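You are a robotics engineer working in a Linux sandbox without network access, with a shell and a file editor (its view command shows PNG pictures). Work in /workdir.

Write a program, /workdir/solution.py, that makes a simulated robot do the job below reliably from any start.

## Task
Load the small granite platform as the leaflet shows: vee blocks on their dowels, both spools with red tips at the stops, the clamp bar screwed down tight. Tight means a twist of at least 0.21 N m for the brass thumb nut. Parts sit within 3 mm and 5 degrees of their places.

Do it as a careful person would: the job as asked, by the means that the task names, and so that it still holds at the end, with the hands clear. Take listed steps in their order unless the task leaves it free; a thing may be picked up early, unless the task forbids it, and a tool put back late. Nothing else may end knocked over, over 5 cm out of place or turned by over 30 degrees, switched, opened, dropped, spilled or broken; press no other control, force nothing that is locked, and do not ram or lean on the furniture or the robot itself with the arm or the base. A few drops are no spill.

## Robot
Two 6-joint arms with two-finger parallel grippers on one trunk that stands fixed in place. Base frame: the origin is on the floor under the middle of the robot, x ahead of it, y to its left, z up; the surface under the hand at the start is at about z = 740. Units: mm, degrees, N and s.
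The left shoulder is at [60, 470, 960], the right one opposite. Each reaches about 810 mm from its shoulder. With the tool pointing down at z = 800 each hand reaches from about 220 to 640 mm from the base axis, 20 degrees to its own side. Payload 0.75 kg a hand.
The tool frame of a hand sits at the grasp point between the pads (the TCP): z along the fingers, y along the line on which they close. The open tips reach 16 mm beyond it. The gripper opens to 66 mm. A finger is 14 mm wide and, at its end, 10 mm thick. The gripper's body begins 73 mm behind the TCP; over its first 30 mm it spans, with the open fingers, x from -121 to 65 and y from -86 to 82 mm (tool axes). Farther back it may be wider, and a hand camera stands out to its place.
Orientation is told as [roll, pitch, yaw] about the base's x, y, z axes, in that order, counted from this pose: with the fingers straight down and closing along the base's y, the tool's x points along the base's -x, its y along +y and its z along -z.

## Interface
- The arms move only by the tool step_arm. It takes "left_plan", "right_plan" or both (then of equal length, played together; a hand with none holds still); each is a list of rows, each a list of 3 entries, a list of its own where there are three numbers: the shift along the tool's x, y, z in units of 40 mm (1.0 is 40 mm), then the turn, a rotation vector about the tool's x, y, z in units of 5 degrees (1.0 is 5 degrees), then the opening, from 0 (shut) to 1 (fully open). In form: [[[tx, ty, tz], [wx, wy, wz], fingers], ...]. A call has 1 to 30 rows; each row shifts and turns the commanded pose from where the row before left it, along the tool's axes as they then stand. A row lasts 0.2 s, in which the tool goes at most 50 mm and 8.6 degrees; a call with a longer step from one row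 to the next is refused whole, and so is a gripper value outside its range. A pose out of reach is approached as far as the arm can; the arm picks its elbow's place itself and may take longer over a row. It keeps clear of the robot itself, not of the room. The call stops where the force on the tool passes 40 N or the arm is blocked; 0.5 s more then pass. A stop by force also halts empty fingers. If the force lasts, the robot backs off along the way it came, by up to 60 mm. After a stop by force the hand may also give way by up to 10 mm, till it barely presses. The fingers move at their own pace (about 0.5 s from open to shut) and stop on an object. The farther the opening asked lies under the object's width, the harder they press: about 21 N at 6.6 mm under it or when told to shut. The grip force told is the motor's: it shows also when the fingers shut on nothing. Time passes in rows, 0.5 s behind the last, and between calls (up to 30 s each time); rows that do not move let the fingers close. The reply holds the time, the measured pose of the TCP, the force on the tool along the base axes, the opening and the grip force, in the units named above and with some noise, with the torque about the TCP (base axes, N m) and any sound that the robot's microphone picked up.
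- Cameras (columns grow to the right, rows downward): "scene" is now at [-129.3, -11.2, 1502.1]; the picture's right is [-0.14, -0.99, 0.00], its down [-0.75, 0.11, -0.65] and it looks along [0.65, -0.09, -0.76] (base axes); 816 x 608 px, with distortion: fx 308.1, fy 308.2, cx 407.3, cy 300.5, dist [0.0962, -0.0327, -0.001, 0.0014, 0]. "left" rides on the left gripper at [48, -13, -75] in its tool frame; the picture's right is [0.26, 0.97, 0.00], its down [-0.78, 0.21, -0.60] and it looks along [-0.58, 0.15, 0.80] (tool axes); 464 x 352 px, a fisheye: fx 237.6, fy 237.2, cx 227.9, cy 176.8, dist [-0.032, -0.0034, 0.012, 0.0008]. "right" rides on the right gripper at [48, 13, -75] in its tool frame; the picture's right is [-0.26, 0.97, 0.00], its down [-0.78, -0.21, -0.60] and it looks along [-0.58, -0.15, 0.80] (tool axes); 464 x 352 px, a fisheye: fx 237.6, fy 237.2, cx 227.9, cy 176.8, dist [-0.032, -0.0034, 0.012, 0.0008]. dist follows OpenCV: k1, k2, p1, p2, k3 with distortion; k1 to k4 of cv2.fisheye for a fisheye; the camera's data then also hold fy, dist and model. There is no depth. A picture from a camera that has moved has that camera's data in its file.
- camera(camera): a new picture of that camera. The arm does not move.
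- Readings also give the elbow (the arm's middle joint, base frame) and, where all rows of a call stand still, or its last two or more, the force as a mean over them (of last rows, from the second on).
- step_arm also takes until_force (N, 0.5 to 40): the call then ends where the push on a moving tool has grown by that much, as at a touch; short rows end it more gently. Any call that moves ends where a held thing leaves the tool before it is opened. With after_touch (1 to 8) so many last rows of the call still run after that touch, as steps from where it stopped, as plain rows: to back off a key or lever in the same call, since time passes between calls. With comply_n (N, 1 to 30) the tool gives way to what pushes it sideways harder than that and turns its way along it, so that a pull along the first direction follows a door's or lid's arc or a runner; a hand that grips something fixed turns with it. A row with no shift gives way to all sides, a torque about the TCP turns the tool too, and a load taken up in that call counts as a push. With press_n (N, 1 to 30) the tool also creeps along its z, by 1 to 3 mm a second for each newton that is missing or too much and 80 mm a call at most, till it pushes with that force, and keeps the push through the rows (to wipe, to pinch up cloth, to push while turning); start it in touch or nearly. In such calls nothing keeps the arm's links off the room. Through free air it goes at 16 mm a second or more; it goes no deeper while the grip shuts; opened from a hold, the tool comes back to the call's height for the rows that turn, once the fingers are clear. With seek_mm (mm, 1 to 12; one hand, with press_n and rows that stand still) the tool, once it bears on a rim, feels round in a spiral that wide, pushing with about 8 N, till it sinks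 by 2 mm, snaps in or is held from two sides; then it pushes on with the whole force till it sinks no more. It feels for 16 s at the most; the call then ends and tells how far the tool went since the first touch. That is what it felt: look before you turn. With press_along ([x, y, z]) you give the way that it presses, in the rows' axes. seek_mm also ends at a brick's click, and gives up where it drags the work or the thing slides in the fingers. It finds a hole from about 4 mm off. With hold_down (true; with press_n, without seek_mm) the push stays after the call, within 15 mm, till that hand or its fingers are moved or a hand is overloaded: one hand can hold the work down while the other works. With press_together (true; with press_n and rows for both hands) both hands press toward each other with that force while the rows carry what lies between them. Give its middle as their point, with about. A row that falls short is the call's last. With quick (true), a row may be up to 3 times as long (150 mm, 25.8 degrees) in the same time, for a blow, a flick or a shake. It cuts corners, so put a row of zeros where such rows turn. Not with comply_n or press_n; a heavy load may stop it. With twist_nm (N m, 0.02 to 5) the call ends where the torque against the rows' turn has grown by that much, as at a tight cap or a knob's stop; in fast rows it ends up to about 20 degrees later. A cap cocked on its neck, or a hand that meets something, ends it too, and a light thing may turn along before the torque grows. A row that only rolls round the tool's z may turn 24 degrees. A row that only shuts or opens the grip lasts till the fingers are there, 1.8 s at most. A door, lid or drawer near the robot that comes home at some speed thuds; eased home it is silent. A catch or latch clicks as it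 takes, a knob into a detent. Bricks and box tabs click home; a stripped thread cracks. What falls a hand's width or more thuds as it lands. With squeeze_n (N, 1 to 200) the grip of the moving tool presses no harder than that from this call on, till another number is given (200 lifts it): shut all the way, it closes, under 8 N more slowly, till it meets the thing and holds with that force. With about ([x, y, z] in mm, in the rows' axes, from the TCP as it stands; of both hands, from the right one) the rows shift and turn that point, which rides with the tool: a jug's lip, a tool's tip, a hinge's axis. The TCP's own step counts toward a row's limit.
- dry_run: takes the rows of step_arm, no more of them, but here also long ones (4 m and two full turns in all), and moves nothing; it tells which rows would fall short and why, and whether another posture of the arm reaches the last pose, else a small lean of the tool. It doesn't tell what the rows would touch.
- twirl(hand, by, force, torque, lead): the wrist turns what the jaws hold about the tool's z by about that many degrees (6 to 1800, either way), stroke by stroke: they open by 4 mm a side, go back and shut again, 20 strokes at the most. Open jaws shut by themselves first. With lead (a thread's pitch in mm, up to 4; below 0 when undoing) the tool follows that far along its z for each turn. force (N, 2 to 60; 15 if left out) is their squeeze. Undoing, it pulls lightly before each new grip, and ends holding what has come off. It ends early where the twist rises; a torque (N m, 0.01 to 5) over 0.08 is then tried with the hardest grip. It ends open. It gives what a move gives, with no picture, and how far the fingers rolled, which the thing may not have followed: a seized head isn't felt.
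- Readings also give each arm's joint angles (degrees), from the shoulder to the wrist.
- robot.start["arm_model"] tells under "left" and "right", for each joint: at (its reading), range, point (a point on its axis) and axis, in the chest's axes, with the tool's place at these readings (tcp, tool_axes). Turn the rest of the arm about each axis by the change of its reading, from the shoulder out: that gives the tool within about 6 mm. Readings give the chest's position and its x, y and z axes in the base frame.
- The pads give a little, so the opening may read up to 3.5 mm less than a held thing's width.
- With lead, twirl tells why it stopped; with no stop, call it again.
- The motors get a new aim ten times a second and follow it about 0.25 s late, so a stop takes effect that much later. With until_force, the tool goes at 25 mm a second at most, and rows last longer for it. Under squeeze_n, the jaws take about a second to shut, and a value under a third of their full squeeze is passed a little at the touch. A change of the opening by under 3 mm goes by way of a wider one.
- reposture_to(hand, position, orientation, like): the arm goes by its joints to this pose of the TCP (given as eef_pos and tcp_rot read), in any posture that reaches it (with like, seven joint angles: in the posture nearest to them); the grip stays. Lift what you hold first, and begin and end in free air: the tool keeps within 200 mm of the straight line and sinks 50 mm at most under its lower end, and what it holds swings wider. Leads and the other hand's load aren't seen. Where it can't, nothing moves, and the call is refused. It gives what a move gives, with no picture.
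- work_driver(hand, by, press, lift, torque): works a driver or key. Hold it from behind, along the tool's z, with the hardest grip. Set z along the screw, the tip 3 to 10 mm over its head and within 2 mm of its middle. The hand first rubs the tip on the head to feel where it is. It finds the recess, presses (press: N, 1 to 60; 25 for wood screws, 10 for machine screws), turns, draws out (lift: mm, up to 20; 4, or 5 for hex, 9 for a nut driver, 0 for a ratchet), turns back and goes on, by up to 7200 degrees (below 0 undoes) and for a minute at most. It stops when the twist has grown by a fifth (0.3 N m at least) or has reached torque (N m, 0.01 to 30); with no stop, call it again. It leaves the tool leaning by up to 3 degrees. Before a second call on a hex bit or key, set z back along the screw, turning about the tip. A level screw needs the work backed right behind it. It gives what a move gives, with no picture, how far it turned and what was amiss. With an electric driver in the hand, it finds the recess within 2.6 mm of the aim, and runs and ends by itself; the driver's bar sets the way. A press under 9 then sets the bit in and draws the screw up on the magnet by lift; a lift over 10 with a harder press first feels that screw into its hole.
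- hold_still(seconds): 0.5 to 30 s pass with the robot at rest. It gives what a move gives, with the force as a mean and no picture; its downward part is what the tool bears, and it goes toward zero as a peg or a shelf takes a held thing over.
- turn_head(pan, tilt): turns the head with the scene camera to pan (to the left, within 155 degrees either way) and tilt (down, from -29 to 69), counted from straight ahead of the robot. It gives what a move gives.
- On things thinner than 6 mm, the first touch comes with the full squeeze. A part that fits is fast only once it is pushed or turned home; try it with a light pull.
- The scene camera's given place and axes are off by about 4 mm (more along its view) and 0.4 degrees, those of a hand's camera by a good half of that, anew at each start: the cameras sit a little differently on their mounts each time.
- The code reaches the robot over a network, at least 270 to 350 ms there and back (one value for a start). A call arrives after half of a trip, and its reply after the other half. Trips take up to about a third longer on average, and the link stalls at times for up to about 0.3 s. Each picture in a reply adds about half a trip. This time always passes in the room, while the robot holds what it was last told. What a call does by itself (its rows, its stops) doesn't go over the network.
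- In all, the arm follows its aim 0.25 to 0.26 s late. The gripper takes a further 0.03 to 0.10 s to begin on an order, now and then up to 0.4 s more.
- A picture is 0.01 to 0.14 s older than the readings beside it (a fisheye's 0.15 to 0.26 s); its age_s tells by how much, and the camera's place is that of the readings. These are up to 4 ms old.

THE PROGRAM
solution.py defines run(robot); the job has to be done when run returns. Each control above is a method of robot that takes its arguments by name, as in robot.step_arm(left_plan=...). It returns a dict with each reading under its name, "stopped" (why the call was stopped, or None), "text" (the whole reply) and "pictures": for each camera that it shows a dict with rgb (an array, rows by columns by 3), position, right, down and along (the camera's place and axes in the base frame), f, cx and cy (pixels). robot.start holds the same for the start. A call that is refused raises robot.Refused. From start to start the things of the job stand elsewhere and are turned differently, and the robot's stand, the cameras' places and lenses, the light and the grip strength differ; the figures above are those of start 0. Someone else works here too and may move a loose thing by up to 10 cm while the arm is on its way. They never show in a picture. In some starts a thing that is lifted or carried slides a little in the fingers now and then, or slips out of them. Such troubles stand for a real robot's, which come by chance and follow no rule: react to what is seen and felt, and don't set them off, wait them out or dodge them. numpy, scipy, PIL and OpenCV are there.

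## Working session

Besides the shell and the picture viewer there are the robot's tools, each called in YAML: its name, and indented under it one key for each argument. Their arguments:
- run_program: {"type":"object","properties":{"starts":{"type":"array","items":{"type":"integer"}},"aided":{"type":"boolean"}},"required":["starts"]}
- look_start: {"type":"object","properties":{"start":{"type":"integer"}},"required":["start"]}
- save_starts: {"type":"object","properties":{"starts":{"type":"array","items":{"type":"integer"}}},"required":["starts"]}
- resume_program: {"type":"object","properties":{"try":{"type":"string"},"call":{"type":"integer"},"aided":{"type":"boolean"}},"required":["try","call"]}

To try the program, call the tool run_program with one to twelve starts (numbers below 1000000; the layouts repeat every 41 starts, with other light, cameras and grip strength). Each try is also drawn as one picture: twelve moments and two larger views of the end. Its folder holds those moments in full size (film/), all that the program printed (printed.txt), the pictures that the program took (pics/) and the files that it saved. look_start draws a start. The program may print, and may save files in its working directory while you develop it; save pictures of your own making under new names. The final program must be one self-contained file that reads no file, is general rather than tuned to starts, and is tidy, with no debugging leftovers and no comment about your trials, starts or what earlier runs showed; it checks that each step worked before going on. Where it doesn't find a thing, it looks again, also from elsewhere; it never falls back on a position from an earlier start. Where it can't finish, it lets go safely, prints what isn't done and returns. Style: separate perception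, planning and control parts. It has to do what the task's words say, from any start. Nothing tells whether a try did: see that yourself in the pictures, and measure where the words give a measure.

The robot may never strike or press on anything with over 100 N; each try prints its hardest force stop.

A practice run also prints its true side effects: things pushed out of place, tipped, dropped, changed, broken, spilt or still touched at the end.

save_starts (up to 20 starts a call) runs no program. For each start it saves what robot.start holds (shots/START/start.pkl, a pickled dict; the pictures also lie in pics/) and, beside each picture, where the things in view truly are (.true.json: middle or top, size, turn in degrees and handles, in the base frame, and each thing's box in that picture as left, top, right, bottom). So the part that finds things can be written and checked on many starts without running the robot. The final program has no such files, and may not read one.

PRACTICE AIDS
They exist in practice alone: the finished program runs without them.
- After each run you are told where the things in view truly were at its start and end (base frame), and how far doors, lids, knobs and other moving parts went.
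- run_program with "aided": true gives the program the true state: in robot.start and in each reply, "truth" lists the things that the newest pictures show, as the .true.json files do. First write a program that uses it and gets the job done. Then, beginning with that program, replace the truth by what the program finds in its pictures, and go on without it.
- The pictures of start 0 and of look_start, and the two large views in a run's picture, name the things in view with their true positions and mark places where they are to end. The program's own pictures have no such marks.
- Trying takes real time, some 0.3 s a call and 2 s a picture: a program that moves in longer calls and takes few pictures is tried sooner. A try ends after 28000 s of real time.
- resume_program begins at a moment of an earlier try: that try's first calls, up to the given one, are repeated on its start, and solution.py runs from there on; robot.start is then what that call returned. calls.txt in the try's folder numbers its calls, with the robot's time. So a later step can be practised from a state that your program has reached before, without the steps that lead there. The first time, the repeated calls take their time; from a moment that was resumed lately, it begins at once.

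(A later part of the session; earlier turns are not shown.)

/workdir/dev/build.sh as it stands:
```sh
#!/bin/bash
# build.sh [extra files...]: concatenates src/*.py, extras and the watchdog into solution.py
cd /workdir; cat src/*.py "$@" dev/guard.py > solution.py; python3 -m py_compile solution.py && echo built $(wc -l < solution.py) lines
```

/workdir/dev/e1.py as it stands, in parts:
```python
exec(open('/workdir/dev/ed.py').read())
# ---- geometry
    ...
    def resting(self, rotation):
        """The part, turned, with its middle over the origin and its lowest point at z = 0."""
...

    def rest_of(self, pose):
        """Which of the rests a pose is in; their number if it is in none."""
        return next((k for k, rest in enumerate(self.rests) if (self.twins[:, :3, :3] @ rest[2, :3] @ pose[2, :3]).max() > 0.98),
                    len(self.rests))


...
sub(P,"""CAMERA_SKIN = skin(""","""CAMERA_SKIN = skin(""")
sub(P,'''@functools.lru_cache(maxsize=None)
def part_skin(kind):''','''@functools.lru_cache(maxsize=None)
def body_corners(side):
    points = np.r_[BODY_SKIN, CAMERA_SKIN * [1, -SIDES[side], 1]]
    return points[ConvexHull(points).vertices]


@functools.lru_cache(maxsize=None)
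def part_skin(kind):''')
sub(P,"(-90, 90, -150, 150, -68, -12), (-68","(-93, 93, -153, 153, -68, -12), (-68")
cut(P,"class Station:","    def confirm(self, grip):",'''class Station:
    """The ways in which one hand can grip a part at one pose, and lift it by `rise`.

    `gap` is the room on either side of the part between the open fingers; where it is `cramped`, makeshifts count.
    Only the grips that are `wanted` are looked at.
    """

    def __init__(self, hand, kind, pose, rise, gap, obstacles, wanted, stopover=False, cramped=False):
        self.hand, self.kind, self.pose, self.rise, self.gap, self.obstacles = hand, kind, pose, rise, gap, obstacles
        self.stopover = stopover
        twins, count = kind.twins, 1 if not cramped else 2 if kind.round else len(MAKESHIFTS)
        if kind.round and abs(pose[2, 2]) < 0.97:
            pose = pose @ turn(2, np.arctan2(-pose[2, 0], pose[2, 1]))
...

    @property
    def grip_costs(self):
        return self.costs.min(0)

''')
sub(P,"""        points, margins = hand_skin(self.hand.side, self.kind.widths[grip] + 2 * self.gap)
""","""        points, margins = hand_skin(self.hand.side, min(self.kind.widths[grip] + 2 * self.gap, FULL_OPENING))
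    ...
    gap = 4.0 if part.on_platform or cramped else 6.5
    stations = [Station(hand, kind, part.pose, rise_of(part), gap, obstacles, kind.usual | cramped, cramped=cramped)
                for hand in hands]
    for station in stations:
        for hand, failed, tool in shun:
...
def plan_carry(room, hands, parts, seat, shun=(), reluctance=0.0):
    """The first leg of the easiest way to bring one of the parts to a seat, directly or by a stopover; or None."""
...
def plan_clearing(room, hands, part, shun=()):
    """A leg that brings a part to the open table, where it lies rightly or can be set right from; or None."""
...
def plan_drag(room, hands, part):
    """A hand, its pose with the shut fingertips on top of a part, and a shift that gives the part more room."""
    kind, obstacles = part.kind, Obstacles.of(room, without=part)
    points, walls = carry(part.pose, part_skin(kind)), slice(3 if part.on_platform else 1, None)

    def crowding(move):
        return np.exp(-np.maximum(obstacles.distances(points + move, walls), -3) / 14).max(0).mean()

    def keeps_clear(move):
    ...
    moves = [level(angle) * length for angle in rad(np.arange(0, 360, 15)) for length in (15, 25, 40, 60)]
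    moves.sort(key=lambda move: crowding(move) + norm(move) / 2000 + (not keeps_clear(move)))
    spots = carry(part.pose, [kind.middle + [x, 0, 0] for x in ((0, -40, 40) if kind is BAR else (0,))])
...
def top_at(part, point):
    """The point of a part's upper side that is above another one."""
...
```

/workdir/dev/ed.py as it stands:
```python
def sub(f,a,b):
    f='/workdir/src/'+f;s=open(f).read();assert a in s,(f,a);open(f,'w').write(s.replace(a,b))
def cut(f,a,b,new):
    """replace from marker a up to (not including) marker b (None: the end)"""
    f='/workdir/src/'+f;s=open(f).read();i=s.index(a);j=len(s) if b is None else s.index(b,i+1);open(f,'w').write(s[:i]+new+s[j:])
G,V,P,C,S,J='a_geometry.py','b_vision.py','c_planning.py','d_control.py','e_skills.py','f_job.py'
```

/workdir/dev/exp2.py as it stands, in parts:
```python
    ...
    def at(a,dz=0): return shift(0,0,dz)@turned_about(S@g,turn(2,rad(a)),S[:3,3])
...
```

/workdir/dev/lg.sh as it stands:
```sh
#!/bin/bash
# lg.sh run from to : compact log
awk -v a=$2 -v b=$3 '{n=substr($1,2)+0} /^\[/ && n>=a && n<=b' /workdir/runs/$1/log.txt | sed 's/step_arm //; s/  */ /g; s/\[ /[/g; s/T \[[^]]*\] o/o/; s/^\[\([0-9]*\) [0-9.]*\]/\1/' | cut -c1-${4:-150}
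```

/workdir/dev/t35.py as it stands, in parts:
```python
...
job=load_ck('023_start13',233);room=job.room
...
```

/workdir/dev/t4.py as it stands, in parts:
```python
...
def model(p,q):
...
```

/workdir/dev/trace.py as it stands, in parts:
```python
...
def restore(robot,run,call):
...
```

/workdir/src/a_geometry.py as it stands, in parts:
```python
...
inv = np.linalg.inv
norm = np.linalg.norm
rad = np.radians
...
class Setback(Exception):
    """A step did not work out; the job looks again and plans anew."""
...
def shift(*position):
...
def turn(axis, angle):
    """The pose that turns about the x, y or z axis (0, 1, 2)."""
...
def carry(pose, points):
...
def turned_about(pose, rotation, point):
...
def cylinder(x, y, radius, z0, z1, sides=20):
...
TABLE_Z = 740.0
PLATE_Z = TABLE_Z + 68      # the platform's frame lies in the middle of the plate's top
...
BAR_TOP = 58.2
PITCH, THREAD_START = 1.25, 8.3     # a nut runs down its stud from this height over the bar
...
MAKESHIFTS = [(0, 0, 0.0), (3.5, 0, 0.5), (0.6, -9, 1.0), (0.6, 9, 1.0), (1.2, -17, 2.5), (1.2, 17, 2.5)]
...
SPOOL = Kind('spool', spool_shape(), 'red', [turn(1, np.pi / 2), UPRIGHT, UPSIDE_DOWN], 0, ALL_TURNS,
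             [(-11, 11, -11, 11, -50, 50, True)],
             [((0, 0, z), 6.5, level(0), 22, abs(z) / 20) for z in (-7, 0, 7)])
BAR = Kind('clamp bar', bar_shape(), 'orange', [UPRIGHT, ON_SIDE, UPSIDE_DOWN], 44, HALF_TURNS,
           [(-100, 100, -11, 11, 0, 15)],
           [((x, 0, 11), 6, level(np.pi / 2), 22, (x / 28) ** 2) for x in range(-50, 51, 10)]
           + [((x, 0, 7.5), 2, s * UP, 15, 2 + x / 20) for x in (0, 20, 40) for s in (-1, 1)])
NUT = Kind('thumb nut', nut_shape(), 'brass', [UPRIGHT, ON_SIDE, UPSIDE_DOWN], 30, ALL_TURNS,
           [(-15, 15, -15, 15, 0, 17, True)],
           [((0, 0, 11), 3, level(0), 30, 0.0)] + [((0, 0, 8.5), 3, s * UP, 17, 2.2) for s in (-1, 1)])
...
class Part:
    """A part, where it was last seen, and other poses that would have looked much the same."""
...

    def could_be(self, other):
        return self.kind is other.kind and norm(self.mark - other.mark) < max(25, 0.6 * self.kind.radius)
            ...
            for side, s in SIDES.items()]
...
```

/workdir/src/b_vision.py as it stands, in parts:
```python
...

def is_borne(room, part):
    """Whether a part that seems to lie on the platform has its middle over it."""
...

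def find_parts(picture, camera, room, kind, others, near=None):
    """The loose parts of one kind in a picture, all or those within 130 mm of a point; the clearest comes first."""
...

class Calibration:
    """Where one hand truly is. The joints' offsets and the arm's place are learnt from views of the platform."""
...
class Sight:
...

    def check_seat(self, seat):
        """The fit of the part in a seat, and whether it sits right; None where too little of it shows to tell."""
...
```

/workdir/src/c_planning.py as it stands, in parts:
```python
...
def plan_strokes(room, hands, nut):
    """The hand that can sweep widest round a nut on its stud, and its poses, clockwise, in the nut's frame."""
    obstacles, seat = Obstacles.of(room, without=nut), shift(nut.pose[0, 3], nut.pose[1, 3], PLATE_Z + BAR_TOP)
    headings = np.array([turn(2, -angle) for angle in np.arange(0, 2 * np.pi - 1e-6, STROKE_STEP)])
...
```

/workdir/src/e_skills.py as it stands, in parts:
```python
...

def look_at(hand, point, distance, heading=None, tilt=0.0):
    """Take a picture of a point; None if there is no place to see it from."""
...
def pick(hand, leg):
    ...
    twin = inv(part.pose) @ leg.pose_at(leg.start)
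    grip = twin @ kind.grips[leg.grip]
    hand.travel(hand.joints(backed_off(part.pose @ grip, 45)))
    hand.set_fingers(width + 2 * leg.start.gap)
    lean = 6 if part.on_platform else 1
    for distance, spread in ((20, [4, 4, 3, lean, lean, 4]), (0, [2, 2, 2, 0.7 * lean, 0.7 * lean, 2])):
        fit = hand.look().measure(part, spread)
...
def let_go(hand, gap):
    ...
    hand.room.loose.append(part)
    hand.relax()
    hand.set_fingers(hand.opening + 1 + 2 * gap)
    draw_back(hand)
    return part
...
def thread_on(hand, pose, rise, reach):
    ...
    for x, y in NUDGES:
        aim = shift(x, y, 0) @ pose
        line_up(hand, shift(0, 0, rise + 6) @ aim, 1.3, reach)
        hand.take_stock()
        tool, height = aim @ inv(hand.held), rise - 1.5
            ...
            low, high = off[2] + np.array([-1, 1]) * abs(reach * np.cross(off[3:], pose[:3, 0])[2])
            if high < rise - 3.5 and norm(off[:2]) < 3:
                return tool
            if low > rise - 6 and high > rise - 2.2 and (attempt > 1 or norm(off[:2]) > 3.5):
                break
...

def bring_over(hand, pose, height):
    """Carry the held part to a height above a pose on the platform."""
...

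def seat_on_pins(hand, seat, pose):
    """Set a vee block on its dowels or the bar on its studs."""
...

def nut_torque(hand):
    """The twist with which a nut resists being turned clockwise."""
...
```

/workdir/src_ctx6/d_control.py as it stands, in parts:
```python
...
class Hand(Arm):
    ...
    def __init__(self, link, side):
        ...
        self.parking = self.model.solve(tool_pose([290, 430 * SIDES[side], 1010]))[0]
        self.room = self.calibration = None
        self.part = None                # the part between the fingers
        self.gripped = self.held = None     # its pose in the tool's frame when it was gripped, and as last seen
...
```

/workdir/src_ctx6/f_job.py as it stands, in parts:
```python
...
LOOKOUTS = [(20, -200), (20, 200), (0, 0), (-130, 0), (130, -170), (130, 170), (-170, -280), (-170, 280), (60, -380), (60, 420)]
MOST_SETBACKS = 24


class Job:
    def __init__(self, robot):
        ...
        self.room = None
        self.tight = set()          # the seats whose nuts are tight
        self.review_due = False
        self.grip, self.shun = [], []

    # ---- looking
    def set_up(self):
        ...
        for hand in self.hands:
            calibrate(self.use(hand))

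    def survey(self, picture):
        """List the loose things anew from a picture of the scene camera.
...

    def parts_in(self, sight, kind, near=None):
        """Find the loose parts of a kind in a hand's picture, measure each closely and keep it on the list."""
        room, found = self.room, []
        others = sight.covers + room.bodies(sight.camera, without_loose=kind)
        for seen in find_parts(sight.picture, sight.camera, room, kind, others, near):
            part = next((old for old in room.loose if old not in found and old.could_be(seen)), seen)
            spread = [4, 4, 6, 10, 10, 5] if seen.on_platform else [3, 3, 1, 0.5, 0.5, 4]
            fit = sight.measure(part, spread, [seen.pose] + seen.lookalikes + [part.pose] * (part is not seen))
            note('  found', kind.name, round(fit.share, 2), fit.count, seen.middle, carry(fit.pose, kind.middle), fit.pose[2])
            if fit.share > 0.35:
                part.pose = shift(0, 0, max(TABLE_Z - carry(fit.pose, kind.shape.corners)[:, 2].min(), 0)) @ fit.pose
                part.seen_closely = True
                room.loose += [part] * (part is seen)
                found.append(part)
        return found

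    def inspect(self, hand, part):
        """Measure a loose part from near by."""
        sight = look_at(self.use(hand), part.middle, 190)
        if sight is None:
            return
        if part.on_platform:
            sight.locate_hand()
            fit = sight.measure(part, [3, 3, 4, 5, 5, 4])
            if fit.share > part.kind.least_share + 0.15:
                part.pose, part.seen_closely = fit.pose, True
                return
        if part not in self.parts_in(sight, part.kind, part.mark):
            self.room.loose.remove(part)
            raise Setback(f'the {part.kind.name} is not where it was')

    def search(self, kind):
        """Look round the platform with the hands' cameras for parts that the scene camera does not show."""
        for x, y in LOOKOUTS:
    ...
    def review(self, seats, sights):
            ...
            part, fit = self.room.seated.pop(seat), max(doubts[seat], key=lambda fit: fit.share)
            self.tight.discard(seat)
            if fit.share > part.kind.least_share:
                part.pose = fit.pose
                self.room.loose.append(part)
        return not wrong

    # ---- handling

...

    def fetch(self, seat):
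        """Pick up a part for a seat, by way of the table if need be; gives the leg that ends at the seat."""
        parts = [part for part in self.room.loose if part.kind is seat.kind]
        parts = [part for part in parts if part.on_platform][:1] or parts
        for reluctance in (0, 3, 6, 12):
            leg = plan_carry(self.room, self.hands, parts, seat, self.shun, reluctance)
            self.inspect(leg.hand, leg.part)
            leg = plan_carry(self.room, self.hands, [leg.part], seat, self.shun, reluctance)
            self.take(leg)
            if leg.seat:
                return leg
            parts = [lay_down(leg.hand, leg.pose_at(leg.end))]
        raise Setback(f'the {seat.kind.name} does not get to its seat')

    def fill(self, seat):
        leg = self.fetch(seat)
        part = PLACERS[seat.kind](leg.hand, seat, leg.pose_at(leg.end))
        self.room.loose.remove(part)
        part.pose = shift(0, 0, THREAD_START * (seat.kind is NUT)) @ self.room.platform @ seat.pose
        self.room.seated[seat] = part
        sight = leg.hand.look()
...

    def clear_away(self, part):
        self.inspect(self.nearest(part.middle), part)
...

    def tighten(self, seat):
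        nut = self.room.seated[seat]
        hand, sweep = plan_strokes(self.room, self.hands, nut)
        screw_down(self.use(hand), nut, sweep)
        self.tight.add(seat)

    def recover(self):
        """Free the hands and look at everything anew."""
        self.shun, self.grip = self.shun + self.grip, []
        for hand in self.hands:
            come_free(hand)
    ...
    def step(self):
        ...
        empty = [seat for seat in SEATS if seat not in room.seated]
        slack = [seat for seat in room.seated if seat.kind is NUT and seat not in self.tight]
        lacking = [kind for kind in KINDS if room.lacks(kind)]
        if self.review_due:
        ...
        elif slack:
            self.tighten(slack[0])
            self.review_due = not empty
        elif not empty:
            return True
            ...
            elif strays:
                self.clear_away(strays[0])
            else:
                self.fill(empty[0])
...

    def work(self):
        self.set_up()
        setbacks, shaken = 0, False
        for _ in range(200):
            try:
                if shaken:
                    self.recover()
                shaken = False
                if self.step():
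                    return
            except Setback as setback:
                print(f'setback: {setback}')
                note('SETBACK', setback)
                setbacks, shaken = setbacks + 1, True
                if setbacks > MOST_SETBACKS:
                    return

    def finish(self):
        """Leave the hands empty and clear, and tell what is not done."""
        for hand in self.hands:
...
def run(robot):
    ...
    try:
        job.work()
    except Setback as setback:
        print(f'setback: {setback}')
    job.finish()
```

```bash
cd /workdir && cat > dev/e2.py <<'EOF'
exec(open('/workdir/dev/ed.py').read())
# ---- planning
sub(P,'''    `gap` is the room on either side of the part between the open fingers; where it is `cramped`, makeshifts count.
    Only the grips that are `wanted` are looked at.
    """

    def __init__(self, hand, kind, pose, rise, gap, obstacles, wanted, stopover=False, cramped=False):
        self.hand, self.kind, self.pose, self.rise, self.gap, self.obstacles = hand, kind, pose, rise, gap, obstacles
        self.stopover = stopover
        twins, count = kind.twins, 1 if not cramped else 2 if kind.round else len(MAKESHIFTS)
''','''    `gap` is the room on either side of the part between the open fingers. Only the grips that are `wanted` are
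    looked at, each in the first `count` of the makeshifts.
    """

    def __init__(self, hand, kind, pose, rise, gap, obstacles, wanted, stopover=False, count=1):
        self.hand, self.kind, self.pose, self.rise, self.gap, self.obstacles = hand, kind, pose, rise, gap, obstacles
        self.stopover, twins = stopover, kind.twins
''')
sub(P,'''    stations = [Station(hand, kind, part.pose, rise_of(part), gap, obstacles, kind.usual | cramped, cramped=cramped)
                for hand in hands]
''','''    count = 1 if not cramped else len(MAKESHIFTS) if part.on_platform and not kind.round else 2
    stations = [Station(hand, kind, part.pose, rise_of(part), gap, obstacles, kind.usual | cramped, count=count)
                for hand in hands]
''')
sub(P,'''    def crowding(move):
        return np.exp(-np.maximum(obstacles.distances(points + move, walls), -3) / 14).max(0).mean()
''','''    funnel = np.concatenate([cylinder(0, 0, 22 + z / 2, z, z + 10, 12) for z in (0, 20, 40)]) + top_at(part, part.middle)

    def crowding(move):
        return sum(np.exp(-obstacles.distances(some + move, walls).min(0) / 12).mean() for some in (points, funnel))
''')
sub(P,"(not keeps_clear(move)))","10 * (not keeps_clear(move)))")
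sub(P,'''    points, walls = carry(part.pose, part_skin(kind)), slice(3 if part.on_platform else 1, None)

''','''    points, walls = carry(part.pose, part_skin(kind)), slice(3 if part.on_platform else 1, None)
''')
# ---- geometry
sub(G,'''    def rest_of(self, pose):
        """Which of the rests a pose is in; their number if it is in none."""
        return next((k for k, rest in enumerate(self.rests) if (self.twins[:, :3, :3] @ rest[2, :3] @ pose[2, :3]).max() > 0.98),
                    len(self.rests))
''','''    def lies_level(self, pose):
        return max((self.twins[:, :3, :3] @ rest[2, :3] @ pose[2, :3]).max() for rest in self.rests) > 0.99
''')
sub(G,'''    def could_be(self, other):''','''    @property
    def awkward(self):
        """Whether it lies otherwise than flat on the table or upright in a pocket."""
        return self.on_platform or not self.kind.lies_level(self.pose)

    def could_be(self, other):''')
# ---- vision
sub(V,'''def is_borne(room, part):''','''@functools.lru_cache(maxsize=None)
def leaning_rests(kind):
    """The turns in which a part may lean on something."""
    if kind.round:
        return [kind.resting(turn(0, angle)) for angle in rad(np.arange(42, 140, 12) if kind is SPOOL else np.arange(0, 181, 18))]
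    pitches = rad([-16, -8, 0, 8, 16] if kind is BAR else [-65, -40, -20, 0, 20, 40, 65])
    return [kind.resting(turn(1, pitch) @ turn(0, roll)) for pitch in pitches for roll in np.linspace(0, np.pi, 9)]


def leans_on(room, camera, kind, ray):
    """The ways in which a part that shows on a ray may lean on, or lie on top of, other things."""
    floors = [floor for floor in (TABLE_Z, PLATE_Z - 6) if room.in_work_area(at_height(camera, ray, floor + 15))
              and min(room.floors(at_height(camera, ray, floor + 15), 20), key=lambda z: abs(z - floor)) - floor in (-6, 0, 6)]
    heights = [floor + lift for floor in floors for lift in ((0,) if floor == TABLE_Z else (4, 24, 46))]
    return [(shift(0, 0, z) @ rest, 0.12) for z in heights for rest in leaning_rests(kind)]


def is_borne(room, part):''')
cut(V,"def find_parts(","class Calibration:",'''def find_parts(picture, camera, room, kind, others, near=None, thorough=False):
    """The loose parts of one kind in a picture, all or those within 130 mm of a point; the clearest comes first.

    With `thorough`, a part that does not plainly lie level is tried in every way in which it may have fallen.
    """
    def matches_on(ray, stands):
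        tried = [(match_part(picture, camera, kind, ray, stand, others), handicap) for stand, handicap in stands]
        return [(score - handicap, pose) for (score, pose), handicap in tried if is_borne(room, Part(kind, pose))]

    found = []
    for ray in paint_rays(picture, camera, kind):
        taken = [part for _, part in found] + [part for part in room.seated.values() if part.kind is kind]
        if near is not None and norm(np.cross(near - camera[:3, 3], ray)) > 130:
            continue
        if any(meets(part, camera, ray) for part in taken):
            continue
        matches, kept = matches_on(ray, stands_on(room, camera, kind, ray)), 3
        if thorough and max([score for score, _ in matches], default=0) < 0.82:
            matches, kept = matches + matches_on(ray, leans_on(room, camera, kind, ray)), 10
        matches.sort(key=lambda match: -match[0])
        if matches and matches[0][0] > 0.5:
            part = Part(kind, matches[0][1], [pose for score, pose in matches[1:kept] if score > matches[0][0] - 0.15])
            if kind is SPOOL and not part.in_pocket:
                part.lookalikes.append(turned_about(part.pose, turn(2, np.pi), part.mark))
            if kind is BAR:
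                part.lookalikes += [part.pose @ shift(x, 0, 0) for x in (-45, -30, -15, 15, 30, 45)]
            if all(norm(part.mark - other.mark) > 17 for other in taken):
                found.append((matches[0][0], part))
    missing = sum(seat.kind is kind and seat not in room.seated for seat in SEATS)
    return [part for _, part in sorted(found, key=lambda match: -match[0])[:missing]]


''')
sub(V,'''    def check_seat(self, seat):''','''    def measure_loose(self, part, poses):
        """The best fit of a loose part from several poses; where it lies level on the table, it stays so."""
        fits = [self.measure(part, [4, 4, 7, 10, 10, 6] if Part(part.kind, pose).awkward else [3, 3, 1, 0.5, 0.5, 4], [pose])
                for pose in poses]
        handicaps = [0.06 * (k > 0) + 0.08 * Part(part.kind, pose).awkward for k, pose in enumerate(poses)]
        return fits[np.argmax([fit.share - handicap for fit, handicap in zip(fits, handicaps)])]

    def check_seat(self, seat):''')
# ---- skills
sub(S,"""    lean = 6 if part.on_platform else 1
    for distance, spread in ((20, [4, 4, 3, lean, lean, 4]), (0, [2, 2, 2, 0.7 * lean, 0.7 * lean, 2])):""",
"""    lean = 6 if part.awkward else 1
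    for distance, spread in ((20, [4, 4, 2.5 + lean / 2, lean, lean, 4]), (0, [2, 2, 2, 0.7 * lean, 0.7 * lean, 2])):""")
sub(S,"""    hand.set_fingers(width + 2 * leg.start.gap)
    lean""","""    hand.set_fingers(width + 2 * leg.start.gap)
    lean""")
sub(S,"""    grip = twin @ kind.grips[leg.grip]
""","""    grip = twin @ kind.grips[leg.grip]
""")
sub(S,'''        aim = shift(x, y, 0) @ pose
        line_up(''','''        aim = shift(x, y, 0) @ pose
        check_room(hand, pose)
        line_up(''')
sub(S,'''            if high < rise - 3.5 and norm(off[:2]) < 3:
                return tool
''','''            if reach == 0 and norm(off[3:5]) > rad(8):
                break
            if high < rise - 3.5 and norm(off[:2]) < 3:
                return tool
''')
cut(S,"def bring_over(","def seat_on_pins(",'''def check_room(hand, pose):
    """Make sure that the hand has room when the part, as it now sits in the fingers, is at a pose."""
    if Obstacles.of(hand.room).gaps(pose @ inv(hand.held), hand_skin(hand.side, hand.opening + 4)[0]).min() < 0:
        raise Setback(f'the {hand.part.kind.name} has slid too far in the fingers')


def bring_over(hand, pose, height):
    """Carry the held part to a height above a pose on the platform."""
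    hand.travel(hand.joints(shift(0, 0, height) @ pose @ inv(hand.held)))
    locate_held(hand, True)
    check_room(hand, pose)


''')
cut(S,"def nut_torque(",None,'''TIGHT = 0.21    # N m


def wring(hand, seat, sweep):
    """Tighten a nut that is down on the bar with short hard strokes; tells whether it then withstands `TIGHT`."""
    obstacles, skin = Obstacles.of(hand.room, without=hand.room.seated_at(seat)), hand_skin(hand.side, NUT_OPENING)
    span = min(6, len(sweep) - 1)
    first = (len(sweep) - 1 - span) // 2
    depth = next((d for d in (4, 3, 2, 1) if all(obstacles.clearance(shift(0, 0, -d) @ seat @ grip, *skin) > 0
                                                  for grip in sweep[first:first + span + 1])), 0)
    start = shift(0, 0, -depth) @ seat @ sweep[first]

    def turned(angle):
        return turned_about(start, turn(2, -rad(angle)), seat[:3, 3])

    def grip_at(angle):
        hand.take_stock()
        hand.follow(hand.joints(turned(angle)), 20)
        hand.settle(turned(angle), 1.8)
        hand.take_stock()
        hand.close_on(30)

    twists = []
    for angle in np.array([0, 0.5, 1, 0.25, 0.75]) * (6 * span - 24):
        grip_at(angle)
        hand.send([row for on in (12, 24) for row in hand.rows_to(hand.joints(turned(angle + on)), stride=3)], quick=True)
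        twists.append(hand.reading('ft_torque')[2])
        note('  wring', depth, angle, round(twists[-1], 2), hand.opening)
        hand.relax()
        hand.set_fingers(NUT_OPENING)
    grip_at(0)
    held = width_fits(hand, 30) and hand.glide([turned(on) for on in range(3, 6 * span + 1, 3)], twist_nm=TIGHT + 0.01)
    note('  proof', held)
    return bool(held) and max(twists) > TIGHT + 0.02


def screw_down(hand, nut, sweep, firmly):
    """Turn a nut down its stud, stroke by stroke, until it is on the bar; with `firmly`, until it is tight."""
    seat = shift(nut.pose[0, 3], nut.pose[1, 3], PLATE_Z + BAR_TOP)
    feed = PITCH * STROKE_STEP / (2 * np.pi) * np.arange(len(sweep))
    hand.travel(hand.joints(backed_off(nut.pose @ sweep[0], 45)))
    hand.set_fingers(NUT_OPENING)
    hand.look().locate_hand()
    hand.settle(backed_off(nut.pose @ sweep[0], 18), 2.5)
    stops = 0
    for count in range(int(18 / feed[-1])):
        if count % 3 == 0:
            nut_height(hand, nut, seat)
        height = max(nut.pose[2, 3] - seat[2, 3], 0)
        tools = [shift(0, 0, max(height - down, 0)) @ seat @ grip for down, grip in zip(feed, sweep)]
        hand.settle(tools[0], 2.2)
        hand.take_stock()
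        stopped = stroke(hand, tools, 1 if height < 1.5 else 2, 2.0 * (count < 2 and not firmly))
        nut.pose = shift(0, 0, max(height - feed[-1], 0)) @ seat
        if not stopped:
            continue
        note('stroke', count, stopped, round(height, 1))
        stops += 1
        open_round_nut(hand)
        done = nut_height(hand, nut, seat) < 2
        if done and firmly:
            hand.glide(way_along(hand, tools, (len(tools) - 1) // 2))
            done = wring(hand, nut, seat, sweep)
            open_round_nut(hand)
        if done:
            draw_back(hand)
            return
        if stops > 4:
            break
        hand.glide(way_along(hand, tools, 0))
    raise Setback('the nut does not get tight')
''')
sub(S,'''def wring(hand, seat, sweep):''','''def open_round_nut(hand):
    hand.relax()
    hand.set_fingers(NUT_OPENING)


def way_along(hand, tools, goal):
    """The poses of a sweep from the one that the hand is at to the one with the number `goal`."""
    here = int(np.argmax([np.trace(tool[:3, :3].T @ hand.tool[:3, :3]) for tool in tools]))
    return [tools[k] for k in np.linspace(here, goal, abs(goal - here) + 1).round().astype(int)]


def wring(hand, nut, seat, sweep):''')
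sub(S,"without=hand.room.seated_at(seat))","without=nut)")
sub(S,'''        hand.relax()
        hand.set_fingers(NUT_OPENING)
    grip_at(0)''','''        open_round_nut(hand)
    grip_at(0)''')
# ---- job
sub(J,"        self.tight = set()          # the seats whose nuts are tight\n","        self.snug, self.tight = set(), set()    # the seats whose nuts are down on the bar, and tight\n")
sub(J,"            self.tight.discard(seat)\n","            self.snug.discard(seat)\n            self.tight.discard(seat)\n")
sub(J,'''    def tighten(self, seat):
        nut = self.room.seated[seat]
        hand, sweep = plan_strokes(self.room, self.hands, nut)
        screw_down(self.use(hand), nut, sweep)
        self.tight.add(seat)
''','''    def tighten(self, seat):
        """Run a nut down on the bar or, if it is there, make it tight."""
        nut = self.room.seated[seat]
        hand, sweep = plan_strokes(self.room, self.hands, nut)
        screw_down(self.use(hand), nut, sweep, seat in self.snug)
        (self.tight if seat in self.snug else self.snug).add(seat)
''')
sub(J,'''        slack = [seat for seat in room.seated if seat.kind is NUT and seat not in self.tight]
''','''        nuts = [seat for seat in room.seated if seat.kind is NUT][::-1]
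        slack = [seat for seat in nuts if seat not in self.snug]
        slack += [seat for seat in nuts if seat not in self.tight and not empty]
''')
sub(J,'''            self.tighten(slack[0])
            self.review_due = not empty
''','''            self.tighten(slack[0])
            self.review_due = len(self.tight) == 2
''')
cut(J,"    def parts_in(","    def search(",'''    def parts_in(self, sight, kind, near=None):
        """Find the loose parts of a kind in a hand's picture, measure each closely and keep it on the list."""
        room, found = self.room, []
        others = sight.covers + room.bodies(sight.camera, without_loose=kind)
        for seen in find_parts(sight.picture, sight.camera, room, kind, others, near, kind in self.upset):
            part = next((old for old in room.loose if old not in found and old.could_be(seen)), seen)
            fit = sight.measure_loose(part, [seen.pose] + seen.lookalikes + [part.pose] * (part is not seen))
            note('  found', kind.name, round(fit.share, 2), fit.count, seen.middle, carry(fit.pose, kind.middle), fit.pose[2])
            if fit.share > 0.33:
                part.pose = shift(0, 0, max(TABLE_Z - carry(fit.pose, kind.shape.corners)[:, 2].min(), 0)) @ fit.pose
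                part.seen_closely = True
                room.loose += [part] * (part is seen)
                found.append(part)
        return found

    def inspect(self, hand, part):
        """Measure a loose part from near by; after each setback, from another side."""
        outward = np.arctan2(*(part.middle - hand.model.shoulder)[1::-1])
        swing, tilt = SIDE_VIEWS[self.setbacks % len(SIDE_VIEWS)]
        sight = look_at(self.use(hand), part.middle, 190, outward + rad(swing), rad(30 if part.kind is NUT else tilt))
        if sight is None:
            return
        if part.awkward:
            sight.locate_hand()
            fit = sight.measure(part, [3, 3, 4, 5, 5, 4])
            if part.seen_closely and fit.share > part.kind.least_share + 0.3:
                part.pose = fit.pose
                return
        if part not in self.parts_in(sight, part.kind, part.mark):
            self.room.loose.remove(part)
            raise Setback(f'the {part.kind.name} is not where it was')

''')
cut(J,"    def fetch(","    def fill(",'''    def fetch(self, seat):
        """Pick up a part for a seat, by way of the table if need be; gives the leg that ends at the seat."""
        parts = [part for part in self.room.loose if part.kind is seat.kind]
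        parts = [part for part in parts if part.on_platform][:1] or parts
        for reluctance in (0, 3, 6, 12, 12, 12):
            leg = plan_carry(self.room, self.hands, parts, seat, self.shun, reluctance)
            part = leg.part if leg else parts[0]
            self.inspect(leg.hand if leg else self.nearest(part.middle), part)
            leg = plan_carry(self.room, self.hands, [part], seat, self.shun, reluctance)
            if leg is None or self.is_balky(part):
                self.clear_away(part)
            else:
                self.take(leg)
                if leg.seat:
                    return leg
                lay_down(leg.hand, leg.pose_at(leg.end))
            parts = [part]
        raise Setback(f'the {seat.kind.name} does not get to its seat')

''')
cut(J,"    def clear_away(","    def tighten(",'''    def is_balky(self, part):
        """Whether several grips have failed on a part where it lies."""
        return sum(kind is part.kind and norm(tool[:3, 3] - part.middle) < 30 + kind.radius
                   for _, kind, tool in self.shun) > 2 and not part.in_pocket

    def clear_away(self, part):
        """Bring a part to the open table or, where it cannot be gripped, drag it to where it has more room."""
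        leg = None if self.is_balky(part) else plan_clearing(self.room, self.hands, part, self.shun)
        self.upset.add(part.kind)
        if leg is None:
            hand, tool, move = plan_drag(self.room, self.hands, part)
            note('drag', part.kind.name, hand.side, part.middle, move, tool[:3, 2])
            self.shun = [failed for failed in self.shun if failed[1] is not part.kind]
            drag(self.use(hand), part, tool, move)
        else:
            self.take(leg)
            lay_down(leg.hand, leg.pose_at(leg.end))

''')
sub(J,"                self.clear_away(strays[0])\n","                self.inspect(self.nearest(strays[0].middle), strays[0])\n                self.clear_away(strays[0])\n")
sub(J,"        self.room.loose.append(part)\n        self.clear_away(part)\n","        self.room.loose.append(part)\n        self.inspect(self.nearest(part.middle), part)\n        self.clear_away(part)\n")
sub(J,"        self.grip, self.shun = [], []\n","""        self.grip, self.shun = [], []           # the grip that is being tried, and those that failed
        self.upset = set()                      # the kinds of which a part may have fallen
        self.setbacks = 0
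""")
sub(J,"        self.shun, self.grip = self.shun + self.grip, []\n","        self.upset |= {kind for _, kind, _ in self.grip}\n        self.shun, self.grip = self.shun + self.grip, []\n")
sub(J,"MOST_SETBACKS = 24\n","SIDE_VIEWS = [(0, 0), (50, 10), (-50, 10), (0, 25)]\nMOST_SETBACKS = 24\n")
cut(J,"    def work(self):","    def finish(",'''    def work(self):
        shaken = False
        for _ in range(200):
            try:
                if not self.ready:
                    self.set_up()
                elif shaken:
                    self.recover()
                shaken = False
                if self.step():
                    return
            except Setback as setback:
                print(f'setback: {setback}')
                note('SETBACK', setback)
                self.setbacks, shaken = self.setbacks + 1, True
                if self.setbacks > (MOST_SETBACKS if self.ready else 3):
                    return

''')
sub(J,"        self.review_due = False\n        self.grip","        self.ready = self.review_due = False\n        self.grip")
sub(J,"            calibrate(self.use(hand))\n","            calibrate(self.use(hand))\n        self.ready = True\n")
sub(J,'''    try:
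        job.work()
    except Setback as setback:
        print(f'setback: {setback}')
    job.finish()''','''    job.work()
    job.finish()''')
EOF
python3 dev/e2.py && grep -n "def get_ready" -A9 src/e_skills.py && python3 dev/t35.py 2>&1 | tail -12
```

```text
3:def get_ready(hand):
4-    """Park an empty hand and find how its camera sits on it."""
5-    first = Picture(hand.link.robot.start['pictures'][hand.side])
6-    told = inv(first.pose) @ hand.read_pose
7-    hand.free_move(hand.parking, 34)
8-    mounts = [find_mount(picture, picture.pose @ told, hand.opening) for picture in (first, hand.link.picture(hand.side))]
9-    mounts = [mount for mount in mounts if mount is not None] or [told]
10-    hand.calibration = Calibration(hand.model, told, np.mean(mounts, axis=0))
11-
12-
upside 90 ('left', 7, 225, np.float64(11.1), [512.0, 413.0, 749.0], 'tilt', 90, None) 6.7
upside 135 ('left', 7, 220, np.float64(9.2), [512.0, 413.0, 749.0], 'tilt', 90, None) 5.9
[414.94  43.09 747.51] None 14.1
left [[  0.98  -0.17  -0.   411.59]
 [ -0.17  -0.98   0.    43.68]
 [ -0.     0.    -1.   770.4 ]
 [  0.     0.     0.     1.  ]] [-15.53  57.96   0.  ] 16.9
[425.35  41.39 747.51] None 15.7
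left [[  0.98  -0.18   0.12 420.18]
 [ -0.17  -0.98  -0.1   43.51]
 [  0.14   0.08  -0.99 769.75]
 [  0.     0.     0.     1.  ]] [-30.    51.96   0.  ] 17.3
```

```bash
cd /workdir && cat > dev/e3.py <<'EOF'
exec(open('/workdir/dev/ed.py').read())
cut(S,"def get_ready(","def look_at(",'''def get_ready(hand):
    """Park an empty hand and find how its camera sits on it."""
    first = Picture(hand.link.robot.start['pictures'][hand.side])
    told = inv(first.pose) @ hand.start_pose
    hand.free_move(hand.parking, 34)
    mounts = [find_mount(picture, picture.pose @ told, hand.opening) for picture in (first, hand.link.picture(hand.side))]
    mounts = [mount for mount in mounts if mount is not None] or [told]
    hand.calibration = Calibration(hand.model, told, np.mean(mounts, axis=0))


''')
sub(C,"        self.room = self.calibration = None\n","        self.start_pose, self.room, self.calibration = self.read_pose, None, None\n")
EOF
python3 dev/e3.py
cat > dev/res.py <<'EOF'

def go_on(robot,run,call):
    job=restore(robot,run,call)
    for k,v in dict(ready=True,upset=set(),setbacks=0,snug=set(job.tight)).items():
        if not hasattr(job,k): setattr(job,k,v)
    job.setbacks=0
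    return job
EOF
cat > dev/exp3.py <<'EOF'

def run(robot):
    job=go_on(robot,'023_start7',248)
    job.work();job.finish()
EOF
sed -i 's/^def _t(self,seat): _tighten(self,seat);say(.tight.,seat.name)/def _t(self,seat): _tighten(self,seat);say("tight" if seat in self.tight else "snug",seat.name)/' dev/full.py
ls runs/023_start7/ck_24*; dev/build.sh dev/trace.py dev/full.py dev/res.py dev/exp3.py
```

```text
runs/023_start7/ck_246.pkl
runs/023_start7/ck_248.pkl
built 2498 lines
```

resume_program:
  try: "023_start7"
  call: 248
  aided: true

```text
start 7: the program ran to its end; ended at 1520 s after 447 calls; force stops 0; side effects: none; picture: runs/025_start7/film.png
truly, at the start (base frame, mm): blue vee block middle [429.0, 411.0, 755.0], turned -32.0 degrees; blue vee block middle [357.0, 315.0, 755.0], turned 158.0 degrees; blue vee block middle [587.0, 483.0, 755.0], turned 111.0 degrees; blue vee block middle [466.0, 316.0, 755.0], turned 25.0 degrees; red-tipped spool middle [333.0, 110.0, 803.0], turned -84.0 degrees; red-tipped spool middle [341.0, 40.0, 803.0], turned -84.0 degrees; orange clamp bar middle [422.0, 47.0, 747.0], turned 96.0 degrees; brass thumb nut middle [586.0, -127.0, 748.0], turned -28.0 degrees; brass thumb nut middle [427.0, -219.0, 748.0], turned 26.0 degrees; twin spool pallet middle [337.0, 75.0, 757.0], turned -84.0 degrees
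truly, at the end (base frame, mm): blue vee block middle [583.0, 148.0, 823.0], turned -90.0 degrees; blue vee block middle [583.0, 72.0, 823.0], turned -90.0 degrees; blue vee block middle [507.0, 148.0, 823.0], turned 90.0 degrees; blue vee block middle [507.0, 72.0, 823.0], turned 90.0 degrees; red-tipped spool middle [546.0, 148.0, 840.0], turned 90.0 degrees; red-tipped spool middle [546.0, 72.0, 840.0], turned 90.0 degrees; orange clamp bar middle [546.0, 111.0, 859.0], turned 90.0 degrees; brass thumb nut middle [545.0, 22.0, 875.0], turned -95.0 degrees; brass thumb nut middle [545.0, 198.0, 875.0], turned -1.0 degrees; twin spool pallet middle [338.0, 75.0, 757.0], turned -84.0 degrees
[293 651.0] filled clamp bar
[348 763.6] filled left thumb nut
[379 886.3] snug left thumb nut
[413 936.4] filled right thumb nut
[501 1198.7] snug right thumb nut
[559 1283.7] tight right thumb nut
[684 1488.4] tight left thumb nut
The platform is loaded and both nuts are tight.
real 1451 cpu 105
```

```bash
cd /workdir; dev/lg.sh 025_start7 248 275 150 | grep -v stock | grep -v -E "TRUE.*(vee|spool|nut)" | head -50;  dev/lg.sh 025_start7 349 700 130 | grep -E "stroke|wring|proof|TRUE.*nut.*875| nut 0| nut 1|snug|tight" | head -130
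```

```text
248 CHECKPOINT step
249 . left 5 [406.9 41.1 853.1] F [-9.2 11.2 0. ] o 66.1 0.1 
249 TRUE {name: orange clamp bar, centre: [422, 47, 747], yaw: 96, tilt: 0}
249 TRUE {name: leaflet, centre: [745, 183, 873], yaw: -86, tilt: 0}
250 found clamp bar 0.69 147 [411.8 42.3 747.5] [411.2 42.9 748. ] [0. -0. 1. 740.4]
250 drag clamp bar left [411.2 42.9 748. ] [-15.5 58. 0. ] [-0. 0. -1.]
251 . left 30 [419.7 39.6 825.5] F [-1.1 1.6 1.4] o 66.1 0.1 
252 . left 4 [420.4 40.8 821.6] F [0.8 -1.7 2.6] o 66.1 0.1 
254 . left 1 [420.2 41.3 820.1] F [4.1 -4.6 2.4] o 0.0 19.0 
255 . left 6 [416.6 39.3 776. ] F [2.5 -2.5 2.6] o 0.0 19.5 
256 . left 25 [399.9 92.5 770.3] F [8.6 -13.5 1.3] o 0.0 19.8 
256 TRUE {name: orange clamp bar, centre: [410, 96, 747], yaw: 95, tilt: 1}
257 . left 1 [399.8 92.5 770.3] F [3.3 -2.3 4.7] o 0.0 20.0 
257 TRUE {name: orange clamp bar, centre: [410, 96, 748], yaw: 95, tilt: 1}
258 . left 6 [398.3 92.9 814.4] F [-1.1 1.2 -4.7] o 0.0 19.9 
258 TRUE {name: orange clamp bar, centre: [409, 97, 747], yaw: 95, tilt: 0}
259 . left 30 [388.5 99.4 849.7] F [5.1 -4.3 -4. ] o 65.8 0.1 
260 . left 5 [387.1 100.3 855.7] F [8.8 -9.5 -1.9] o 65.8 0.2 
261 found clamp bar 0.66 139 [399.5 93.7 747.5] [398.7 92.7 747.8] [0. -0. 1. 740.3]
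261 leg clamp bar left 6 15 clamp bar 1.5
262 . left 30 [400. 110.8 809.8] F [8.5 -7.1 -3.4] o 65.8 0.1 
263 . left 6 [403.7 114.5 803.7] F [5.6 -6.3 -2.8] o 65.8 0.0 
264 . left 1 [404.4 115.1 804.3] F [6.4 -5.4 -2.8] o 34.5 0.0 
265 pick clamp bar 20 share 0.99 156 [0.7 -0.1 0.4] [0.1 0.1 -0. ] [0.1 0.6 0.8]
266 . left 4 [403.5 111.8 778.5] F [-5.9 6.2 2.8] o 34.5 0.0 
267 pick clamp bar 0 share 0.99 156 [0.1 -0.6 -0.4] [-0.1 -0. 0. ] [0.1 0.5 0.5]
268 . left 3 [403.9 109.3 757.7] F [-6.4 7.2 2.5] o 34.5 0.0 
269 . left 1 [403.8 106.8 757.7] F [-6.3 7. 2.2] o 34.5 0.1 
270 . left 3 [403.4 106. 757.7] F [-3.9 3.4 1.5] o 21.2 24.9 
270 TRUE {name: orange clamp bar, centre: [408, 96, 748], yaw: 95, tilt: 0}
270 gripped 21.2 of 22 24.9
271 . left 3 [401.8 107.8 769. ] F [-0.1 0.9 -7.2] o 21.2 24.8 
271 TRUE {name: orange clamp bar, centre: [406, 97, 759], yaw: 95, tilt: 1}
272 held 21.2 moved [-0.4 -0. -0.2] [-0.2 0. -0. ] F [-0.1 0.9 -7.2]
273 . left 6 [405.2 107.6 915.7] F [-0.8 0.2 -5.6] o 21.2 24.3 
273 TRUE {name: orange clamp bar, centre: [407, 96, 906], yaw: 95, tilt: 1}
274 . left 9 [543.7 123.4 911.4] F [-15.1 10.4 -4. ] o 21.2 24.5 
274 TRUE {name: orange clamp bar, centre: [544, 112, 903], yaw: 91, tilt: 1}
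275 TRUE {name: orange clamp bar, centre: [545, 112, 903], yaw: 91, tilt: 1}
275 held 21.2 moved [0.4 -0.1 -0.3] [0.1 0.1 0. ] F [-15.1 10.4 -4. ]
354 nut 0.88 123 [-0.4 0.4 6.8] expected 8.3
360 nut 0.72 120 [-0.1 0.3 5.9] expected 5.0
365 nut 0.64 99 [-0.3 0.5 3.8] expected 4.0
369 nut 0.63 99 [-0.5 0.3 2.2] expected 1.9
372 TRUE {name: brass thumb nut, centre: [545, 198, 875], yaw: 36, tilt: 0}
373 TRUE {name: brass thumb nut, centre: [545, 198, 875], yaw: 35, tilt: 0}
374 nut 0.68 106 [-0.2 0.4 0.4] expected 0.3
375 TRUE {name: brass thumb nut, centre: [545, 198, 875], yaw: 13, tilt: 0}
375 stroke 12 stopped in row 8 (left hand): the torque grew by the amount asked; the commanded pose is now the measured one 0.4
376 TRUE {name: brass thumb nut, centre: [545, 198, 875], yaw: 14, tilt: 0}
378 nut 0.61 98 [-0.6 -0. 0.3] expected 0.0
379 snug left thumb nut
382 found thumb nut 1.0 86 [577.7 -129.8 748.5] [579. -129.5 746.8] [-0. -0. 1. 738.3]
382 leg thumb nut right 0 325 right thumb nut 1.2
387 pick thumb nut 0 share 0.99 134 [0.2 -0.2 0.7] [-0.1 0. -0.1] [0.2 0.2 0.2]
413 seat right thumb nut 0.81 83 102 [0.8 0.5 -1.4] [0.3 0.4 -0. ] [0.4 0.1 0.3] True
419 nut 0.91 124 [0.6 -0.3 7. ] expected 8.3
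424 nut 0.67 105 [0.1 -0. 7.5] expected 6.6
428 nut 0.62 98 [0.1 -0. 7.2] expected 7.1
432 nut 0.68 108 [0.2 -0. 6.3] expected 6.8
437 nut 0.61 98 [0.1 0. 6.2] expected 5.9
441 nut 0.65 96 [0.3 -0.1 5.7] expected 5.7
445 nut 0.66 97 [0.1 -0.1 5.4] expected 5.2
449 nut 0.67 101 [-0.1 -0.1 5.5] expected 5.0
453 nut 0.62 92 [0.3 -0. 4.5] expected 5.0
457 nut 0.65 98 [0.1 0.1 4.3] expected 4.0
461 nut 0.6 91 [0.5 -0.2 3.2] expected 3.8
465 nut 0.65 97 [0.3 -0.1 3.2] expected 2.8
469 nut 0.66 95 [0.3 -0.1 2.8] expected 2.7
474 nut 0.65 93 [0. -0. 2.6] expected 2.4
478 nut 0.66 96 [0.3 -0. 2. ] expected 2.2
482 nut 0.65 102 [0. -0.1 1.9] expected 1.5
487 nut 0.65 94 [0.1 -0.1 1.5] expected 1.4
491 nut 0.67 101 [0.1 -0.1 1.1] expected 1.1
494 TRUE {name: brass thumb nut, centre: [545, 22, 875], yaw: -21, tilt: 0}
495 nut 0.72 108 [0.1 -0. 0.5] expected 0.7
496 TRUE {name: brass thumb nut, centre: [545, 22, 875], yaw: -54, tilt: 0}
497 TRUE {name: brass thumb nut, centre: [545, 22, 875], yaw: -62, tilt: 0}
497 stroke 55 stopped in row 6 (left hand): the torque grew by the amount asked; the commanded pose is now the measured one 0.4
500 nut 0.65 101 [-0.1 0.1 0.7] expected 0.2
501 snug right thumb nut
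506 nut 0.76 102 [0.2 -0.3 -0.2] expected 0.7
508 TRUE {name: brass thumb nut, centre: [545, 22, 875], yaw: -64, tilt: 0}
509 stroke 1 stopped in row 4 (left hand): the torque grew by the amount asked; the commanded pose is now the measured one 0.0
512 nut 0.6 91 [-0.3 0.1 0.9] expected 0.0
520 TRUE {name: brass thumb nut, centre: [545, 22, 875], yaw: -72, tilt: 0}
520 wring 4 0.0 0.24 29.4
526 TRUE {name: brass thumb nut, centre: [545, 22, 875], yaw: -85, tilt: 0}
526 wring 4 6.0 0.48 29.2
532 wring 4 12.0 0.4 29.3
533 TRUE {name: brass thumb nut, centre: [545, 22, 875], yaw: -86, tilt: 0}
541 TRUE {name: brass thumb nut, centre: [545, 22, 875], yaw: -88, tilt: 0}
541 wring 4 3.0 0.59 28.4
542 TRUE {name: brass thumb nut, centre: [545, 22, 875], yaw: -89, tilt: 0}
547 TRUE {name: brass thumb nut, centre: [545, 22, 875], yaw: -92, tilt: 0}
547 wring 4 9.0 0.6 28.4
548 TRUE {name: brass thumb nut, centre: [545, 22, 875], yaw: -93, tilt: 0}
556 TRUE {name: brass thumb nut, centre: [545, 22, 875], yaw: -95, tilt: 0}
556 proof stopped in row 12 (left hand): the torque grew by the amount asked; the commanded pose is now the measured one
559 tight right thumb nut
565 nut 0.74 99 [-0.2 0.4 -0. ] expected 0.3
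567 TRUE {name: brass thumb nut, centre: [545, 198, 875], yaw: 11, tilt: 0}
567 stroke 0 stopped in row 5 (left hand): the torque grew by the amount asked; the commanded pose is now the measured one 0
568 TRUE {name: brass thumb nut, centre: [545, 198, 875], yaw: 12, tilt: 0}
570 nut 0.64 98 [-0.2 0.3 0.5] expected 0.0
575 TRUE {name: brass thumb nut, centre: [545, 198, 875], yaw: 7, tilt: 0}
575 wring 4 0.0 0.2 28.5
580 TRUE {name: brass thumb nut, centre: [545, 198, 875], yaw: 5, tilt: 0}
580 wring 4 6.0 0.26 28.4
587 TRUE {name: brass thumb nut, centre: [545, 198, 875], yaw: 3, tilt: 0}
587 wring 4 12.0 0.25 28.4
592 wring 4 3.0 0.27 29.5
597 TRUE {name: brass thumb nut, centre: [545, 198, 875], yaw: 2, tilt: 0}
597 wring 4 9.0 0.3 28.7
602 proof None
606 stroke 1 stopped in row 4 (left hand): the torque grew by the amount asked; the commanded pose is now the measured one 0.5
609 nut 0.61 92 [-0.2 0.3 0.3] expected 0.0
614 wring 4 0.0 0.35 29.2
619 wring 4 6.0 0.34 29.0
624 wring 4 12.0 0.19 29.3
631 TRUE {name: brass thumb nut, centre: [545, 198, 875], yaw: 1, tilt: 0}
631 wring 4 3.0 0.38 29.2
636 wring 4 9.0 0.2 28.7
641 proof None
645 stroke 2 stopped in row 3 (left hand): the torque grew by the amount asked; the commanded pose is now the measured one 0.3
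648 nut 0.64 96 [-0.3 0.5 0.1] expected 0.0
653 TRUE {name: brass thumb nut, centre: [545, 198, 875], yaw: 0, tilt: 0}
653 wring 4 0.0 0.35 28.8
658 wring 4 6.0 0.34 29.1
664 TRUE {name: brass thumb nut, centre: [545, 198, 875], yaw: -1, tilt: 0}
664 wring 4 12.0 0.23 28.6
669 TRUE {name: brass thumb nut, centre: [545, 198, 875], yaw: -2, tilt: 0}
669 wring 4 3.0 0.43 29.0
676 wring 4 9.0 0.24 28.2
681 proof stopped in row 3 (left hand): the torque grew by the amount asked; the commanded pose is now the measured one
684 tight left thumb nut
686 seat left thumb nut 0.82 84 103 [0.7 0.6 -0.4] [-0.7 0.5 -0.1] [0.5 0.3 0.5] True
686 seat right thumb nut 0.71 30 42 [-0.4 -0.7 -0.4] [0.5 1.3 0. ] [1.2 1.3 1.1] True
```

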